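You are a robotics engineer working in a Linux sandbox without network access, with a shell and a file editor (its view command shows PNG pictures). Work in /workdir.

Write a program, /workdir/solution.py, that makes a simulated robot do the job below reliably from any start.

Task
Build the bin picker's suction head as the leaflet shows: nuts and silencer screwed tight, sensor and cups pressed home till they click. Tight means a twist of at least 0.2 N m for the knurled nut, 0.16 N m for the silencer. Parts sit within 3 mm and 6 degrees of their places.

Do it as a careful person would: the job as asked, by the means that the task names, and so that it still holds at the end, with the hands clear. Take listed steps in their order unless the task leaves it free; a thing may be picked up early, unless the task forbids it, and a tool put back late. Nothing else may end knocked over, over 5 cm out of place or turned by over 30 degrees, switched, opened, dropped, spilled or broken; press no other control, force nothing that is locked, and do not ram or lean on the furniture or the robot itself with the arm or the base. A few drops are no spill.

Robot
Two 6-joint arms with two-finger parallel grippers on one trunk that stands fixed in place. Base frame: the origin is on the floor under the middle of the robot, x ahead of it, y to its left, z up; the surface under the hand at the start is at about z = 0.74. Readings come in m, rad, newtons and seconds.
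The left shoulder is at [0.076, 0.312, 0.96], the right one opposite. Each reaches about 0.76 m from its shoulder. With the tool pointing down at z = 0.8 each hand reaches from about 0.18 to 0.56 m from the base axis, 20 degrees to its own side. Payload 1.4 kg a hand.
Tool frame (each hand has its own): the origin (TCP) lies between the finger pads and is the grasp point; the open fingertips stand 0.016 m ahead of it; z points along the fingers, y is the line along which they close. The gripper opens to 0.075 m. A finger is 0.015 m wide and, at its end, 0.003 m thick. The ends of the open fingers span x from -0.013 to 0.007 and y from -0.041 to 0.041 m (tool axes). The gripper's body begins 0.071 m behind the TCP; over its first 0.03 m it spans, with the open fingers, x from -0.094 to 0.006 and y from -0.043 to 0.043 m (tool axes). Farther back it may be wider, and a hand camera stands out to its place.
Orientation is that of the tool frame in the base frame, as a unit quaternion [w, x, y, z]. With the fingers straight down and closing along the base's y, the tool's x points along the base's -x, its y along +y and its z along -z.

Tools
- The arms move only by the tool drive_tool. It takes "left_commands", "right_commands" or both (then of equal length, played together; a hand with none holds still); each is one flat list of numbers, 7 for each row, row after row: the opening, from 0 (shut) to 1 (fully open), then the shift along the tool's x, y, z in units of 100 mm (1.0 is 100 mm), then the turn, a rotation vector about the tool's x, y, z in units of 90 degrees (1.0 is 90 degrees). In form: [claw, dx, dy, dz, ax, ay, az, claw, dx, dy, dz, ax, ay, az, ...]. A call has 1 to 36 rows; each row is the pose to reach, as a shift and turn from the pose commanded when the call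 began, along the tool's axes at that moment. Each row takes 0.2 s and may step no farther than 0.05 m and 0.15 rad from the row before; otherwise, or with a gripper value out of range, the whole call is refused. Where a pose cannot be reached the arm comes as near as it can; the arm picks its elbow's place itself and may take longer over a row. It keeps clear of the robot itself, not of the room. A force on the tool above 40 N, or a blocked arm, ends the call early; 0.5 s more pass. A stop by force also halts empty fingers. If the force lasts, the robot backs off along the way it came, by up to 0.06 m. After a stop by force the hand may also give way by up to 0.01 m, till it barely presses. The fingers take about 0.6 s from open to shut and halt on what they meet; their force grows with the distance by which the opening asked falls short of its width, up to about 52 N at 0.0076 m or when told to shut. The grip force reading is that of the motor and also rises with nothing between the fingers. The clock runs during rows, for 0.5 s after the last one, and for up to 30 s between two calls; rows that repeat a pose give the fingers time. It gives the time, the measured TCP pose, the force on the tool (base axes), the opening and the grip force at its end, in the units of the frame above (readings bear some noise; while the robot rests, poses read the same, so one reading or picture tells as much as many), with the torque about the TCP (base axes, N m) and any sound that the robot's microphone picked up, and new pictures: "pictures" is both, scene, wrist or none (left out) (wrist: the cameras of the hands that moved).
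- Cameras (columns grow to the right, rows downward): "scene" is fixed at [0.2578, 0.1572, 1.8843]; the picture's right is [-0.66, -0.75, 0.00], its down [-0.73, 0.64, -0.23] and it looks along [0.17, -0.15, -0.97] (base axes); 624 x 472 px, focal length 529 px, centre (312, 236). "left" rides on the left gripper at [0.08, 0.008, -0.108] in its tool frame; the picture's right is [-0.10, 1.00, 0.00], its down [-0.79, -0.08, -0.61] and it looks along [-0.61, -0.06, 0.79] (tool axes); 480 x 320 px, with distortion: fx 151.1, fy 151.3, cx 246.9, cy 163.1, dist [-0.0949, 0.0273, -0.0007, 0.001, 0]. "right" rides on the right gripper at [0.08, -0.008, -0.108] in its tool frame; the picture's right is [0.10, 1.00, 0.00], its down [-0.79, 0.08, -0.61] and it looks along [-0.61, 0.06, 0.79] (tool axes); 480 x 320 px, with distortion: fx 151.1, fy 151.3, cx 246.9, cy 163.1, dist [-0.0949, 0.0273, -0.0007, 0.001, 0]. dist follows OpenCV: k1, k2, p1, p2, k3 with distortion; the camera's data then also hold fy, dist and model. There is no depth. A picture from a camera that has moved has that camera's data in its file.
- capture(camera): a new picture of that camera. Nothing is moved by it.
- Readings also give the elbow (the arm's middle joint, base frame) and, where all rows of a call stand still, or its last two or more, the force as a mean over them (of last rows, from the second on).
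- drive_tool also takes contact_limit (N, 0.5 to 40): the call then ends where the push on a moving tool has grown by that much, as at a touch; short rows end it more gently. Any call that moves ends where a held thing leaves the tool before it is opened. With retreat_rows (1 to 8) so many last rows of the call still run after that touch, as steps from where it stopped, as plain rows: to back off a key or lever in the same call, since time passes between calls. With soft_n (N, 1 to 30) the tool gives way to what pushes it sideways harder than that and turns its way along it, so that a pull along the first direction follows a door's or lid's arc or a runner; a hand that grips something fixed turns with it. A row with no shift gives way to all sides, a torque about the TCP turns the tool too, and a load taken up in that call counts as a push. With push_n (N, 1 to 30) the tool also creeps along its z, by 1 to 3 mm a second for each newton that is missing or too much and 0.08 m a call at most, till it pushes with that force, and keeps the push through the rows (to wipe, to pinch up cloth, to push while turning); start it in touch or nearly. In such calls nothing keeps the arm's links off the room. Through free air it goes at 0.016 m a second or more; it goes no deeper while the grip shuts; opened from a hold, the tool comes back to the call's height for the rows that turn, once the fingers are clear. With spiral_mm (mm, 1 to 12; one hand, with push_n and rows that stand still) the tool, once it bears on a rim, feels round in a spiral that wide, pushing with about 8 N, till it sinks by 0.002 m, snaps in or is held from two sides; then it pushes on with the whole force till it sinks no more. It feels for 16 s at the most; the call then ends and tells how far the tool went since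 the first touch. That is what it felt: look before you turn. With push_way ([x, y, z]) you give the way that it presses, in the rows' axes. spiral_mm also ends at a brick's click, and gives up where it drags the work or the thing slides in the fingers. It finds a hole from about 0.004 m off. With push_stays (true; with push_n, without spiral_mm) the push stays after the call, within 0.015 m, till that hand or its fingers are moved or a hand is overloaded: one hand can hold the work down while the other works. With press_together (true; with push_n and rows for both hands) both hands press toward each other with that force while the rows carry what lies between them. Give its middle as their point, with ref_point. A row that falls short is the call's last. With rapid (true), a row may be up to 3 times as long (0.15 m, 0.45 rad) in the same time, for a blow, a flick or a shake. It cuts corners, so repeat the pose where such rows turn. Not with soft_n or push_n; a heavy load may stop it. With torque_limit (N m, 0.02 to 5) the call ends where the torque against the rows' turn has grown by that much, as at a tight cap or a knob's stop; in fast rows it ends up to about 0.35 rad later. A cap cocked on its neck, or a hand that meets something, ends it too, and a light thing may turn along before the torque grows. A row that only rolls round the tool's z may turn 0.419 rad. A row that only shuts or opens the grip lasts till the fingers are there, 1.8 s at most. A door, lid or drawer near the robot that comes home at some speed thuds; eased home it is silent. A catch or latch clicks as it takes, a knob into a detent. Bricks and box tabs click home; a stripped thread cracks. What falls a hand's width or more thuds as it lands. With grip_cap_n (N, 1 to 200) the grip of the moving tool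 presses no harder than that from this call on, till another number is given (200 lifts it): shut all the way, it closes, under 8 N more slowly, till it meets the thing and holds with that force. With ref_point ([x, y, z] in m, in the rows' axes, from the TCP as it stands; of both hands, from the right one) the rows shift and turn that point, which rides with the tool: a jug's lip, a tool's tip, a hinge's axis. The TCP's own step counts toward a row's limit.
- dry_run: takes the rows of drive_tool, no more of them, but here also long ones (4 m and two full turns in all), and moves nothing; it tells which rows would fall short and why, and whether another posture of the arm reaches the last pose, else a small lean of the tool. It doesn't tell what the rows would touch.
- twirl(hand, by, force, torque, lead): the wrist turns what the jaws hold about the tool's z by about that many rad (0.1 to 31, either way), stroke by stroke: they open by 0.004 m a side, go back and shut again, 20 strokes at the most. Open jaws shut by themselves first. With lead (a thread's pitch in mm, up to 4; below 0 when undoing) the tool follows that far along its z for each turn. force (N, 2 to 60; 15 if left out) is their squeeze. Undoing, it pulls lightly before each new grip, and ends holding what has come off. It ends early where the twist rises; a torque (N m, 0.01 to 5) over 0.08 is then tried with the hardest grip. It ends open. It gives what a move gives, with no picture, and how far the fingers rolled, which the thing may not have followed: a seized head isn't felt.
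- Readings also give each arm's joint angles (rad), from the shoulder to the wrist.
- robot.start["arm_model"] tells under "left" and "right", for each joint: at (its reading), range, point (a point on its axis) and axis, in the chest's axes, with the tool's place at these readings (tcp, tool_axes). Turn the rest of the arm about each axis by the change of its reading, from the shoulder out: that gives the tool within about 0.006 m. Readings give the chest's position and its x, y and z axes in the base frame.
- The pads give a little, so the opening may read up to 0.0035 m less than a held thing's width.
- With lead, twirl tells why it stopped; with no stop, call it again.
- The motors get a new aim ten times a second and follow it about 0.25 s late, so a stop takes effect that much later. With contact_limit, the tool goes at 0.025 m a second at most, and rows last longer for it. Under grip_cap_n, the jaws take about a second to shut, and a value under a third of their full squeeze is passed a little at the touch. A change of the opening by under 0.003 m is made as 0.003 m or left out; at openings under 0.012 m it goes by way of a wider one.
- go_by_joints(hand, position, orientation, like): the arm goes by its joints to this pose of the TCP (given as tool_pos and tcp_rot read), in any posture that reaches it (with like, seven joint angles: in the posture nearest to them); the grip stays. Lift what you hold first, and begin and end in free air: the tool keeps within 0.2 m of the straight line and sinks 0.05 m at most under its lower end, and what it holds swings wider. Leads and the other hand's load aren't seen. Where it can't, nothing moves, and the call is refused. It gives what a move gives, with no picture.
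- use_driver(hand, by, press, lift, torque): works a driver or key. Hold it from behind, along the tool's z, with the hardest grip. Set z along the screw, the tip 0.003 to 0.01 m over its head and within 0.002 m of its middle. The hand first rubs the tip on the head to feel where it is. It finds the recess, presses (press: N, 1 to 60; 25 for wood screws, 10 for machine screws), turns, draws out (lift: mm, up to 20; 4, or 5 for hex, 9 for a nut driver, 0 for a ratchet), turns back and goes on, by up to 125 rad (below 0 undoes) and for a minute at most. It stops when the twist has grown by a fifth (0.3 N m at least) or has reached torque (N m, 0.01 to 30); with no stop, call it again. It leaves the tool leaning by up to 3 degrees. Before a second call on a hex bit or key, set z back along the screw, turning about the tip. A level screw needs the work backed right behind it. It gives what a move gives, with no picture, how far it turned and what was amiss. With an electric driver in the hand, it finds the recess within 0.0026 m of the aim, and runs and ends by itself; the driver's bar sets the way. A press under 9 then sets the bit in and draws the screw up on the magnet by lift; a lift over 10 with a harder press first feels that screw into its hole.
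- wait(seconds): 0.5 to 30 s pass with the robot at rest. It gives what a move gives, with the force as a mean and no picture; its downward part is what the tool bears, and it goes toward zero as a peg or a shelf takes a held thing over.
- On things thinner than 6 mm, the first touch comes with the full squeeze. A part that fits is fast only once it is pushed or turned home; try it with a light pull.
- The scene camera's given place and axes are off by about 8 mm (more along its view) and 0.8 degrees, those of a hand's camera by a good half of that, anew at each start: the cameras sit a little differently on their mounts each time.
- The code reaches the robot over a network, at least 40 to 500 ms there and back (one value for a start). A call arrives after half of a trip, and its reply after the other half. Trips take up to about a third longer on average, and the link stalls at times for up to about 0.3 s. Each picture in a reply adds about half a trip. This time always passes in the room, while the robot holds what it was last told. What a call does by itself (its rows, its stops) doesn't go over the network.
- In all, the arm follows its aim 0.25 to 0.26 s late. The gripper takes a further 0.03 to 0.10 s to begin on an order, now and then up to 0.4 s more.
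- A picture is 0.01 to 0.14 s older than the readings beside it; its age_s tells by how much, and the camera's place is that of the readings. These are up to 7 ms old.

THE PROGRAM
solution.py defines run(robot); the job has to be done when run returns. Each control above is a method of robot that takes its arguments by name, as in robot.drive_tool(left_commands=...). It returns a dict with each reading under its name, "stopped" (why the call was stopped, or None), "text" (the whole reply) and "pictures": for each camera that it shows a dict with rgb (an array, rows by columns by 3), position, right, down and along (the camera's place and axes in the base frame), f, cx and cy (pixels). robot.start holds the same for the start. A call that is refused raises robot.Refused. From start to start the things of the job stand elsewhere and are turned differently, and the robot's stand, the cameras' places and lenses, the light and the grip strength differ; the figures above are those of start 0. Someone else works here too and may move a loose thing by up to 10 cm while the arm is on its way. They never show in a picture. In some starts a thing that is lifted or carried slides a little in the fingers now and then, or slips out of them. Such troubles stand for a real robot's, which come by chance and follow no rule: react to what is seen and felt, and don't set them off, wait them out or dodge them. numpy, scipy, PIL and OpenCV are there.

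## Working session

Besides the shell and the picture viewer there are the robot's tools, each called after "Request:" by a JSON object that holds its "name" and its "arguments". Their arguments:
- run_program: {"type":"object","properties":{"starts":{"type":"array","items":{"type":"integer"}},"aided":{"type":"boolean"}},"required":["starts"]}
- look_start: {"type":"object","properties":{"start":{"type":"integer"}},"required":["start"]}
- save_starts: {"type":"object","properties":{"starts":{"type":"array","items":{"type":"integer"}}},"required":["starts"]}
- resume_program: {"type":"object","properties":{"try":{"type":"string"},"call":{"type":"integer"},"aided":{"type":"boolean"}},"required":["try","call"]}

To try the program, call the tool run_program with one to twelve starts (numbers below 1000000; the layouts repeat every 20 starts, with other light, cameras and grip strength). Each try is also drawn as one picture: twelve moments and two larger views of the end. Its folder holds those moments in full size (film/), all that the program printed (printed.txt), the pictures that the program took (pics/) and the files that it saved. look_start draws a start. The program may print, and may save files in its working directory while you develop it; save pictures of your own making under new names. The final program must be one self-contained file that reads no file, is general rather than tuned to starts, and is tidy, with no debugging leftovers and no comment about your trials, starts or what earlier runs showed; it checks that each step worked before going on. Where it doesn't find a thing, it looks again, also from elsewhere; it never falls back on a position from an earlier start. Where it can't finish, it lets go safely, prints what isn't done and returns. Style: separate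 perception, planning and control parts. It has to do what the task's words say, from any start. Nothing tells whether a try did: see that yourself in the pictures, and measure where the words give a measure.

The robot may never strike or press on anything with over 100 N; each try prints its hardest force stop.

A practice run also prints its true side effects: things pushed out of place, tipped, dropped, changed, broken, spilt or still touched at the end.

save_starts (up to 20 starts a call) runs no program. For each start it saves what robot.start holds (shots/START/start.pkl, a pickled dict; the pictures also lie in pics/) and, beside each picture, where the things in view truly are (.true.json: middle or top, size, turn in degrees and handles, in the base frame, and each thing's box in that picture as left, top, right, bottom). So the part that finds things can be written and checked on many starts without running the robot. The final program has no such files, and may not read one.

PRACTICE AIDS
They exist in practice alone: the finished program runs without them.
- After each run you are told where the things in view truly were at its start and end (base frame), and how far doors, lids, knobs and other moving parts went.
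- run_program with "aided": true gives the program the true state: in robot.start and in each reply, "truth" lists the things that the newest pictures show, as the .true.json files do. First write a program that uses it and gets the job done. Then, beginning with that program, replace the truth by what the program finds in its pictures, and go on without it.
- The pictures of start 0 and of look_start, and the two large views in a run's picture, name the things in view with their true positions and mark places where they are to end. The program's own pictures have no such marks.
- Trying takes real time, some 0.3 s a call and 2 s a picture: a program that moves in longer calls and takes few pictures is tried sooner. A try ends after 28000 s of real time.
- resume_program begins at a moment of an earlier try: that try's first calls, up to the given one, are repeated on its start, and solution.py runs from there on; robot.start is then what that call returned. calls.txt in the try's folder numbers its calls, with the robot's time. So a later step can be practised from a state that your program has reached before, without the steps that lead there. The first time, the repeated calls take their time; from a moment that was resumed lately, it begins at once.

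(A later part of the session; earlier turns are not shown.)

```bash
cd /workdir && cat src/c_tracking.py; cat dev/devlib.py; cat ed.py build.py
```

```text
# ======================================================================================
# Perception: fitting the models' edges to the pictures
# ======================================================================================

def picture_pose(picture):
    axes = np.array([picture['right'], picture['down'], picture['along']]).T
    return pose(np.array(picture['position']) * 1000, Rotation.from_matrix(axes).as_matrix())


class View:
    """A picture and the pose of its camera; doubt is how far that may be off, as a twist about the pivot."""

    def __init__(self, picture, T, doubt=(0,) * 6, pivot=None, gain=1.0, riders=()):
        self.picture = picture
        self.image = picture['rgb'].astype(np.float32) * np.float32(gain)
        self.T, self.expected, self.doubt = T, T, np.array(doubt, float)
        self.pivot = T[:3, 3] if pivot is None else pivot
        self.riders = list(riders)      # solids that move with the camera: (shapes, pose in its frame)
        self.reading = None             # what the arm read as the picture was taken

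    @property
    def eye(self):
        return self.T[:3, 3]

    def project(self, points, T=None):
        """Pixels of the points, and which of them lie in the picture."""
        T, lens = self.T if T is None else T, self.picture
        local = (points - T[:3, 3]) @ T[:3, :3]
        x, y = local[:, :2].T / np.maximum(local[:, 2], 0.1)
        r = np.minimum(x * x + y * y, 9)
        k1, k2, p1, p2, k3 = lens.get('dist', np.zeros(5))
        radial = 1 + r * (k1 + r * (k2 + r * k3))
        u = (x * radial + 2 * p1 * x * y + p2 * (r + 2 * x * x)) * lens['f'] + lens['cx']
        v = (y * radial + p1 * (r + 2 * y * y) + 2 * p2 * x * y) * lens.get('fy', lens['f']) + lens['cy']
        rows, columns = self.image.shape[:2]
        return np.c_[u, v], (local[:, 2] > 15) & (r < 4.5) & (u > 3) & (u < columns - 4) & (v > 3) & (v < rows - 4)

    def colours(self, pixels):
        pixels = np.atleast_3d(pixels.T).T.astype(np.float32) if pixels.ndim == 2 else pixels.astype(np.float32)
        return cv2.remap(self.image, pixels[..., 0], pixels[..., 1], cv2.INTER_CUBIC, borderMode=cv2.BORDER_REPLICATE)

    def hidden(self, points, things):
        """Which points lie behind the things or behind what rides with the camera."""
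        behind = np.zeros(len(points), bool)
        length = np.linalg.norm(points - self.eye, axis=1)
        for shapes, T in [(t.shapes, t.T) for t in things] + [(s, self.T @ T) for s, T in self.riders]:
            eye, sight = carry(inverse(T), self.eye), (points - self.eye) @ T[:3, :3]
            for planes in (shape.planes for shape in shapes if shape.planes is not None):
                rate = sight @ planes[:, :3].T
                reach = -(planes[:, :3] @ eye + planes[:, 3] + 0.3) / np.where(np.abs(rate) < 1e-9, 1e-9, rate)
                enter, leave = np.where(rate < 0, reach, 0).max(1), np.where(rate >= 0, reach, 9).min(1)
                behind |= (enter < leave) & (enter < 1 - 1 / length)
        return behind


class Edges:
    """The edge points of some things that a view should show."""

    def __init__(self, view, things, others=()):
        rows = [np.zeros((0, 13))]
        for k, thing in enumerate(things):
            R, eye = thing.T[:3, :3], carry(inverse(thing.T), view.eye)
            for points, tangent, outward, tint, shows in (e for shape in thing.shapes for e in shape.edges(eye)):
                rows.append(np.c_[carry(thing.T, points), tangent @ R.T, outward @ R.T,
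                                  np.tile(np.r_[TINTS[tint], k], (len(points), 1))][shows])
        rows = np.vstack(rows)
        rows = rows[view.project(rows[:, :3])[1]]
        rows = rows[~view.hidden(rows[:, :3], [*things, *others])]
        self.view, self.points, self.tint, self.owner = view, rows[:, :3], rows[:, 9:12], rows[:, 12].astype(int)
        self.pixels = view.project(self.points)[0]
        along = view.project(self.points + 0.1 * rows[:, 3:6])[0] - self.pixels
        out = view.project(self.points + 0.1 * rows[:, 6:9])[0] - self.pixels
        normal = along[:, ::-1] * [1, -1] / (np.linalg.norm(along, axis=1, keepdims=True) + 1e-12)
        self.normal = normal * np.where((normal * out).sum(1) < 0, -1, 1)[:, None]

    def seek(self, reach):
        """How far along each normal the edge lies in the picture (pixels), and how sharp it is there."""
        if not len(self.points):
            return np.zeros(0), np.zeros(0)
        step = 0.25
        s = np.arange(-reach - 1, reach + 1.01, step)
        line = self.pixels[:, None] + s[None, :, None] * self.normal[:, None]
        across = (self.normal[:, ::-1] * [1, -1])[:, None]
        colours = sum(self.view.colours(line + k * across) for k in (-0.6, 0, 0.6)) / 3
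        light = np.minimum(0.35 + colours.mean((1, 2)) / 130, 1)
        profile = (colours * self.tint[:, None]).sum(2) / light[:, None]
        fall, s = (profile[:, :-6] - profile[:, 6:]) / (6 * step), s[3:-3]
        peak = (fall[:, 1:-1] >= fall[:, :-2]) & (fall[:, 1:-1] > fall[:, 2:])
        merit = np.where(peak, fall[:, 1:-1], 0) * np.exp(-0.5 * (s[1:-1] / reach) ** 2)
        i, j = np.arange(len(fall)), merit.argmax(1) + 1
        a, b, c = fall[i, j - 1], fall[i, j], fall[i, j + 1]
        return s[j] + step * np.clip(0.5 * (a - c) / np.minimum(a - 2 * b + c, -1e-6), -1, 1), b * (merit.max(1) > 0)

    def gradient(self):
        """Pixels along each normal per millimetre that the point moves."""
        return np.stack([((self.view.project(self.points + 0.1 * axis)[0] - self.pixels) * self.normal).sum(1) / 0.1
                         for axis in np.eye(3)], axis=1)

    def contrast(self, pixels, blur=1.0):
        """Mean evidence (0 to 1) for the edges lying at each of several sets of pixels."""
        step = self.view.colours(pixels - blur * self.normal) - self.view.colours(pixels + blur * self.normal)
        return np.clip((step * self.tint).sum(2) / 40, -0.3, 1).mean(1)


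def fit(views, things, doubts, reaches=(5, 3, 2, 1.5), others=(), hinge=(0, 0, 0), steady=False):
    """Moves the cameras, and the things that have a doubt, till the edges match the pictures.

    Things turn about the hinge in their own frame. Returns, for each thing, how many of its edge points were matched and how many should show.
    """
    movers = list(views) + [thing for thing in things if thing in doubts]
    doubt = np.concatenate([view.doubt * (not steady) for view in views] + [doubts[thing] for thing in movers[len(views):]])
    starts = [view.expected for view in views] + [thing.T for thing in movers[len(views):]]
    anchors = [carry(inverse(view.expected), view.pivot) for view in views] + [hinge] * (len(movers) - len(views))
    free = doubt > 0
    for reach in reaches:
        pivots = [carry(mover.T, anchor) for mover, anchor in zip(movers, anchors)]
        slopes, offsets, sharpness, owners = [], [], [], []
        for v, view in enumerate(views):
            edges = Edges(view, things, others)
            pull, slope = edges.gradient(), np.zeros((len(edges.points), len(doubt)))
            for m, mover in enumerate(movers):
                if m == v or m >= len(views):
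                    sign = -1.0 if m == v else (edges.owner == things.index(mover))[:, None]
                    slope[:, 6 * m:6 * m + 6] = sign * np.c_[pull, np.cross(edges.points - pivots[m], pull)]
            for store, value in zip((slopes, offsets, sharpness, owners), (slope, *edges.seek(reach), edges.owner)):
                store.append(value)
        slope, offset, sharp, owner = (np.concatenate(x) for x in (slopes, offsets, sharpness, owners))
        slope = slope[:, free] * doubt[free]
        gone = np.concatenate([np.r_[pivot - carry(start, anchor), difference(mover.T, start)[3:]]
                               for mover, start, anchor, pivot in zip(movers, starts, anchors, pivots)])[free] / doubt[free]
        change, noise = np.zeros(free.sum()), max(0.6, reach / 3)
        for _ in range(8):
            weight = np.clip((sharp - 4) / 14, 0, 1) / noise ** 2 / (1 + ((slope @ change - offset) / (0.6 * noise)) ** 2)
            change = np.linalg.solve((slope.T * weight) @ slope + np.eye(len(change)), (slope.T * weight) @ offset - gone)
        twists = np.zeros(len(doubt))
        twists[free] = change * doubt[free]
        for mover, twist, pivot in zip(movers, twists.reshape(-1, 6), pivots):
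            mover.T = twisted(mover.T, twist, pivot)
    matched = (sharp > 5) & (np.abs(slope @ change - offset) < 0.8)
    return {thing: (int(matched[owner == k].sum()), int((owner == k).sum())) for k, thing in enumerate(things)}


def share(support, least=10):
    matched, shown = support
    return matched / max(shown, least)


def swing_camera(view, things, span):
    """Turns the camera, by up to span, to where the things' edges match best."""
    for span, n in ((span, 6), (span / 5, 2)):
        edges = Edges(view, things)
        if not len(edges.points):
            return
        steps = np.linspace(-span, span, 2 * n + 1)
        options = [view.T @ pose(axes=rot([a, b, c])) for a in steps for b in steps for c in steps[::2]]
        pixels = np.array([view.project(edges.points, T)[0] for T in options])
        view.T = options[int(np.argmax(edges.contrast(pixels, 1 + 15 * span)))]


def agreement(support):
    """The share of edge points that matched, but for one thing that may have been moved; none if a fixture is amiss."""
    total = np.sum(list(support.values()), axis=0)
    if any(thing.kind in FIXTURES and counts[1] > max(total[1] / 5, 40) and share(counts) < 0.45 for thing, counts in support.items()):
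        return 0.0
    moved = [counts for thing, counts in support.items() if thing.kind not in FIXTURES and share(counts) < 0.3]
    return max(share(total - counts, 60) for counts in [(0, 0), *moved])


def align(view, things, doubts, spans):
    """Fits the view's pose, and the things that have a doubt, from swings of several spans till the edges match.

    Returns how well they agree, each thing's counts and each thing's pose as fitted.
    """
    before, tries = {thing: thing.T for thing in things}, []
    for span in spans:
        view.T = view.expected
        if span:
            swing_camera(view, things, span)
        support = fit([view], things, doubts, (8, 5, 3, 2, 1.5) if span else (5, 3, 2, 1.5))
        tries.append((agreement(support), support, {thing: thing.T for thing in things}, view.T))
        for thing in things:
            thing.T = before[thing]
        if tries[-1][0] > 0.7:
            break
    quality, support, found, view.T = max(tries, key=lambda result: result[0])
    return quality, support, found


def fit_mount(pictures, mount, width, gain):
    """The camera's pose on the gripper, from where it shows the fingers."""
    fingers = Thing('fingers', pose(), shapes=finger_outline(width))
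    views = [View(picture, mount, gain=gain) for picture in pictures]
    fit(views, [fingers], {fingers: (8, 8, 8, 0, 0, 0)}, (10, 8, 5, 3, 2, 1.5))
    return inverse(fingers.T) @ mount


# ======================================================================================
# Perception: finding things by their colours
# ======================================================================================

PALETTE = dict(table=(140, 100, 64), blue=(25, 70, 130), red=(210, 70, 45), white=(200, 190, 175), dark=(45, 43, 40),
               green=(45, 140, 55), yellow=(215, 160, 25))
# A kind's colour, and the width, length and mean height of the patch that it shows in that colour.
PATCHES = {'manifold': ('blue', 54, 363, 62), 'gasket': ('red', 56, 240, 3), 'plate': ('white', 60, 240, 9),
           'rack': ('dark', 54, 255, 5), 'tray': ('dark', 52, 230, 4),
           'large cup': ('green', 36, 36, 28), 'small cup': ('yellow', 28, 28, 28),
           'nut': ('white', 28, 28, 13), 'silencer': ('dark', 36, 36, 20),
           'sensor': ('yellow', 18, 18, 42), 'nozzle': ('yellow', 14, 14, 35), 'filter': ('dark', 20, 20, 20)}
FALLEN_PATCHES = {'large cup': ('green', 34, 34, 18), 'small cup': ('yellow', 28, 28, 14), 'nut': ('white', 18, 18, 20),
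                  'silencer': ('dark', 34, 34, 16), 'sensor': ('yellow', 14, 14, 10), 'nozzle': ('yellow', 14, 14, 12),
                  'filter': ('white', 18, 18, 12)}


def hue(colours):
    log = np.log(np.maximum(colours, 0) + 14.0)
    return log - 0.6 * log.mean(-1, keepdims=True)


def table_gain(views):
    """The gain on red, green and blue that gives the table its usual colour in these views."""
    points = np.array([(x, y, TABLE) for x in range(300, 650, 10) for y in range(-450, 450, 10)], float)
    colours = []
    for view in views:
        pixels, inside = view.project(points)
        colours.append(view.colours(pixels)[0][inside & ~view.hidden(points, [])])
    gain = np.array(PALETTE['table']) / np.maximum(np.median(np.vstack(colours), axis=0), 10)
    return np.clip(gain / gain[1], 0.75, 1.3) * np.clip(gain[1], 0.5, 2)


class Chart:
    """The colours in a view, laid out on the table's plane; what the things hide is left blank."""
    STEP = 3.0

    def __init__(self, view, things=()):
        x, y = np.meshgrid(np.arange(200, 800, self.STEP), np.arange(-660, 660, self.STEP))
        self.eye, self.points = view.eye, np.dstack([x, y, np.full_like(x, TABLE)])
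        pixels, inside = view.project(self.points.reshape(-1, 3))
        self.known = (inside & ~view.hidden(self.points.reshape(-1, 3), [])).reshape(x.shape)
        seen = hue(view.colours(pixels.reshape(*x.shape, 2)))
        self.labels = np.argmin([((seen - hue(np.array(colour))) ** 2).sum(2) for colour in PALETTE.values()], axis=0)
        self.labels[view.hidden(self.points.reshape(-1, 3), things).reshape(x.shape)] = -1

    def guesses(self, kind, floor, count, fallen=False):
        """Scores and poses of the patches that look most like such a thing standing at that height, or fallen."""
        colour, width, length, height = (FALLEN_PATCHES if fallen else PATCHES)[kind]
        scale = (self.eye[2] - TABLE) / (self.eye[2] - floor - height)
        evidence = (((self.labels == list(PALETTE).index(colour)) - 0.5) * self.known).astype(np.float32)
        reach = int((length / 2 + 20) * scale / self.STEP)
        x, y = np.mgrid[-reach:reach + 1, -reach:reach + 1][::-1] * self.STEP / scale
        yaws, scores = np.arange(-90, 90, 4) * DEG if length > width else [0.0], []
        for yaw in yaws:
            across, along = np.abs(x * np.cos(yaw) + y * np.sin(yaw)), np.abs(y * np.cos(yaw) - x * np.sin(yaw))
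            outside = np.maximum(across - width / 2, along - length / 2) if length > width else np.hypot(x, y) - width / 2
            core = (np.hypot(x, y) < 7.5) & (kind == 'nut' and not fallen)
            inner, band = (outside < 0) & ~core, (outside > 2) & (outside < 12)
            kernel = inner / inner.sum() - (band + 3 * core) / (band + 3 * core).sum()
            scores.append(cv2.filter2D(evidence, -1, kernel.astype(np.float32)))
        score, turn, found = np.max(scores, axis=0), np.argmax(scores, axis=0), []
        while len(found) < count and score.max() > 0.12:
            peak = np.unravel_index(score.argmax(), score.shape)
            place = self.eye + (self.points[peak] - self.eye) / scale
            if np.hypot(place[0], abs(place[1]) - 250) < 720:
                found.append((score[peak], pose(np.r_[place[:2], floor], rot(UP * yaws[turn[peak]]))))
            score[np.linalg.norm(self.points - self.points[peak], axis=2) < 0.4 * (width + length) * scale] = 0
        return found


# ---- dev helpers
import pickle,time,os,sys,traceback,builtins,types
np.set_printoptions(suppress=True,linewidth=220,formatter={'float':lambda x:f'{x:.1f}'},legacy='1.25')
LOG=[];LOOKS=[];SNAPS={};DEV=open('dev.txt','w',buffering=1)
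def dev(*a): builtins.print(*a,file=DEV)
def print(*a): dev('!!!!',f'[{ROBOT.n}]',*a);builtins.print(f'[{ROBOT.n}]',*a)
NAMES={'filter cartridge':'filter','ejector nozzle':'nozzle','gasket':'gasket','cup plate':'plate','knurled nut':'nut','silencer':'silencer','proximity sensor':'sensor','large suction cup':'large cup','small suction cup':'small cup'}
class Spy:
    def __init__(s,robot):
        s.r=robot;s.start=robot.start;s.Refused=robot.Refused;s.n=0;s.last=robot.start;s.truth=robot.start.get('truth');s.t0=time.time()
        s.keep('start',{},robot.start)
    job=None
    def keep(s,name,kw,r):
        LOG.append((name,kw,{k:({c:{a:b for a,b in p.items() if a!='rgb'} for c,p in v.items()} if k=='pictures' else v) for k,v in r.items()},time.time()-s.t0))
        for c,p in r.get('pictures',{}).items(): p['call']=s.n;p['cam']=c
    def __getattr__(s,name):
        f=getattr(s.r,name)
        def g(**kw):
            s.n+=1;r=f(**kw);s.last=r;s.keep(name,kw,r)
            if r.get('truth') and r.get('pictures'): s.truth=r['truth']
            return r
        return g
def true_of(robot,thing):
    ts=[t for t in (robot.truth or []) if NAMES.get(t['name'])==thing.kind]
    if not ts: return None
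    c=carry(thing.T,(0,0,thing.height/2))
    try:
        M=robot.job.bench.one('manifold').T;o=np.array([50,-50,0])*(start_no()%20==16)
        Y=pose(np.array([565.5,49.5,740])+o);c=carry(Y@inverse(M),c)
    except Exception: pass
    t=min(ts,key=lambda t:norm(np.array(t['centre'])*1e3-c))
    return np.array(t['centre'])*1e3,c,t
def tell(robot,hand,tag,thing=None,goal=None):
    s=f'[{robot.n}] {hand.side[0]} {tag} w={hand.width:.1f} F={hand.force} Mz={hand.moment[2]:.2f}'
    if goal is not None:
        d=difference(hand.true,goal);s+=f' off={d[:3]} {d[3:]/DEG}'
    if thing is not None and hand.picture is not None:
        r=true_of(robot,thing)
        if r: s+=f' TRUE={r[0].round().astype(int)} {r[2]["tilt"]}/{r[2]["yaw"]:.0f} e-t={r[1]-r[0]}'
    if robot.last.get('stopped'): s+=' STOP '+str(robot.last['stopped'])
    dev(s)
def state(self,hand):
    return dict(call=hand.picture['call'],side=hand.side,pred=hand.true,read=hand.read,lag=hand.lag,mount=hand.mount,gain=hand.gain,width=hand.width,grip=hand.grip,
             load=self.things.index(hand.load) if hand.load in self.things else None,things=[(t.kind,t.T,t.fitted) for t in self.things],stances=[t.stance for t in self.things])
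_look=Bench.look
def look(self,hand,loose=None):
    pred=hand.true;rec=state(self,hand);rec['loose']={self.things.index(t):d for t,d in (loose or {}).items()};LOOKS.append(rec)
    r=_look(self,hand,loose);rec['true']=hand.true;rec['after']=[t.T for t in self.things]
    fx=max((q for t,q in r.items() if t.kind in FIXTURES),default=-1)
    tell(hand.robot,hand,getattr(hand,'who','')+f' q={fx:.2f} sur={difference(hand.true,pred)[:3]} '+' '.join(f'{t.kind}:{r.get(t,-1):.2f}' for t in loose or {}),hand.load or next(iter(loose or {}),None),getattr(hand,'goal',None))
    return r
Bench.look=look
def save(): pickle.dump((LOG,LOOKS),open('log.pkl','wb'));pickle.dump(SNAPS,open('snaps.pkl','wb'))
_follow=Hand.follow
def follow(self,legs,picture=False,**o):
    try: return _follow(self,legs,picture,**o)
    finally:
        self.goal=next((l.goal for l in legs[::-1] if l.goal is not None),None);self.who=sys._getframe(1).f_code.co_name
        if self.who=='travel': self.who=sys._getframe(2).f_code.co_name
        if not picture or self.reply['stopped'] or self.emptied: tell(self.robot,self,self.who,None,self.goal)
        snd=[l for l in self.reply['text'].splitlines() if not l.startswith(('left_','right_','chest','time_s','right joints','left joints','stops so far'))]
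        if snd: dev('      TEXT',snd)
Hand.follow=follow
_m=types.ModuleType('core');sys.modules['core']=_m
for _n,_c in list(globals().items()):
    if isinstance(_c,type) and _c.__module__==__name__: _c.__module__='core';setattr(_m,_n,_c)
Hand.__getstate__=lambda h:{k:v for k,v in h.__dict__.items() if k not in('robot','reply','picture')}
Job.__getstate__=lambda h:{k:v for k,v in h.__dict__.items() if k not in('robot',)}
Bench.__getstate__=lambda h:dict(h.__dict__,last_view=None)
_names={id(v):k for k,v in MODELS.items()}
Thing.__getstate__=lambda t:dict(t.__dict__,shapes=_names.get(id(t.shapes),t.shapes))
def _ss(t,d): t.__dict__.update(d);t.__dict__.setdefault('stance',d['kind']);t.shapes=MODELS[d['shapes']] if isinstance(d['shapes'],str) else d['shapes']
Thing.__setstate__=_ss
def mark(name):
    dev(f'######## {name} call {ROBOT.n} t={ROBOT.last["time_s"]:.0f} cpu={time.process_time():.0f} real={time.time()-ROBOT.t0:.0f}');SNAPS[ROBOT.n]=pickle.dumps(ROBOT.job)
def restore(robot,run,call):
    job=pickle.loads(pickle.load(open(f'/workdir/runs/{run}/snaps.pkl','rb'))[call]);robot.n=call;LOG[0][1]['n0']=call
    for p in robot.start.get('pictures',{}).values(): p['call']=call
    for h in job.hands: h.robot=robot;h.reply=robot.start;h.picture=robot.start.get('pictures',{}).get(h.side)
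    job.robot=robot;robot.job=job
    return job
def start_no(): return int(os.getcwd().split('start')[-1].split('_')[0])
_init=Job.__init__
RESUME=None
def init(self,robot):
    if RESUME: self.__dict__.update(restore(robot,*RESUME).__dict__)
    else: _init(self,robot)
    robot.job=self
Job.__init__=init
_run=run
def run(robot):
    global ROBOT
    ROBOT=robot=Spy(robot)
    try: globals().get('exp',_run)(robot)
    except Exception: traceback.print_exc(file=sys.stdout);traceback.print_exc(file=DEV)
    finally: mark('end');save()
_lwl=Job.look_with_load
def lwl(self,hand):
    g=hand.grip;q=_lwl(self,hand);d=difference(hand.true@hand.grip,hand.true@g)
    r=true_of(hand.robot,hand.load);LOOKS[-1]['grip2']=hand.grip
    dev(f'      load q={q:.2f} moved={d[:3]} {d[3:]/DEG} foot={hand.load.place} rv={rotvec(hand.load.T[:3,:3])/DEG}',f'e-t={r[1]-r[0]}' if r else '')
    return q
Job.look_with_load=lwl
def _wrap(name,before):
    f=getattr(Job,name)
    def g(self,*a,**k): before(self,*a,**k);return f(self,*a,**k)
    setattr(Job,name,g)
def desc(w): return f"{w.hand.side[0]} c={w.cost:.1f} ln={np.degrees(np.arccos(-w.grasp[2,2])):.0f} h={yaw_of(w.grasp)/DEG:.0f}>{'' if w.headings is None else np.degrees(w.headings).round().astype(int).tolist()}"
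_wrap('fit_part',lambda s,*a:mark(f'fit {a}'))
_wrap('recover',lambda s,*a:mark(f'recover {a}'))
_wrap('pick',lambda s,w,t:dev(f'---- pick {t.kind} {t.place} {desc(w)}'))
_survey=Job.survey
def survey(self):
    _survey(self);dev('SURVEY',self.bench.one('manifold').place,f"{yaw_of(self.bench.one('manifold').T)/DEG:.1f}",*[f'{t.kind}{(r[1]-r[0])[:2]}' for t in self.bench.things for r in [true_of(ROBOT,t)] if r])
Job.survey=survey
_build=Job.build
def build(self):
    try: _build(self)
    except Trouble: raise
    except Exception: traceback.print_exc(file=sys.stdout);traceback.print_exc(file=DEV);raise
Job.build=build
def _bs(b,d): b.__dict__.update(d);b.__dict__.setdefault('dropped',set())
Bench.__setstate__=_bs
_fs=Bench.fit_stance
def fs(self,place,views,stances,but=None):
    r=_fs(self,place,views,stances,but);dev(f'      stance {r[1].stance} {r[0]:.2f} {r[1].place} yaw={yaw_of(r[1].T)/DEG:.0f}');return r
Bench.fit_stance=fs
_wrap('tip_over',lambda s,t:mark(f'tip {t.stance}'))
def sub(f,a,b,n=1):
    p='/workdir/src/'+[x for x in __import__('os').listdir('/workdir/src') if x.startswith(f+'_')][0]
    s=open(p).read();assert s.count(a)>=1,(f,a[:60]);assert n==0 or s.count(a)==n,(f,s.count(a),a[:60]);open(p,'w').write(s.replace(a,b))
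def cut(f,a,b):
    p='/workdir/src/'+[x for x in __import__('os').listdir('/workdir/src') if x.startswith(f+'_')][0]
    s=open(p).read();i=s.index(a);j=s.index(b,i) if b else len(s);open(p,'w').write(s[:i]+s[j:]);return s[i:j]
def put(f,a,b,new):
    p='/workdir/src/'+[x for x in __import__('os').listdir('/workdir/src') if x.startswith(f+'_')][0]
    s=open(p).read();i=s.index(a);j=s.index(b,i) if b else len(s);open(p,'w').write(s[:i]+new+s[j:])
import sys,glob,os
os.chdir('/workdir')
parts=[open(f).read() for f in sorted(glob.glob('src/[a-z]_*.py'))]
core=''.join(parts).rstrip('\n')+'\n'
open('dev/core.py','w').write(core)
tail=''.join('\n\n'+open(f'dev/{t}.py').read() for t in sys.argv[1:])
open('solution.py','w').write(core+tail)
compile(core+tail,'solution.py','exec');print(len(core.splitlines()),'lines',sys.argv[1:])
```

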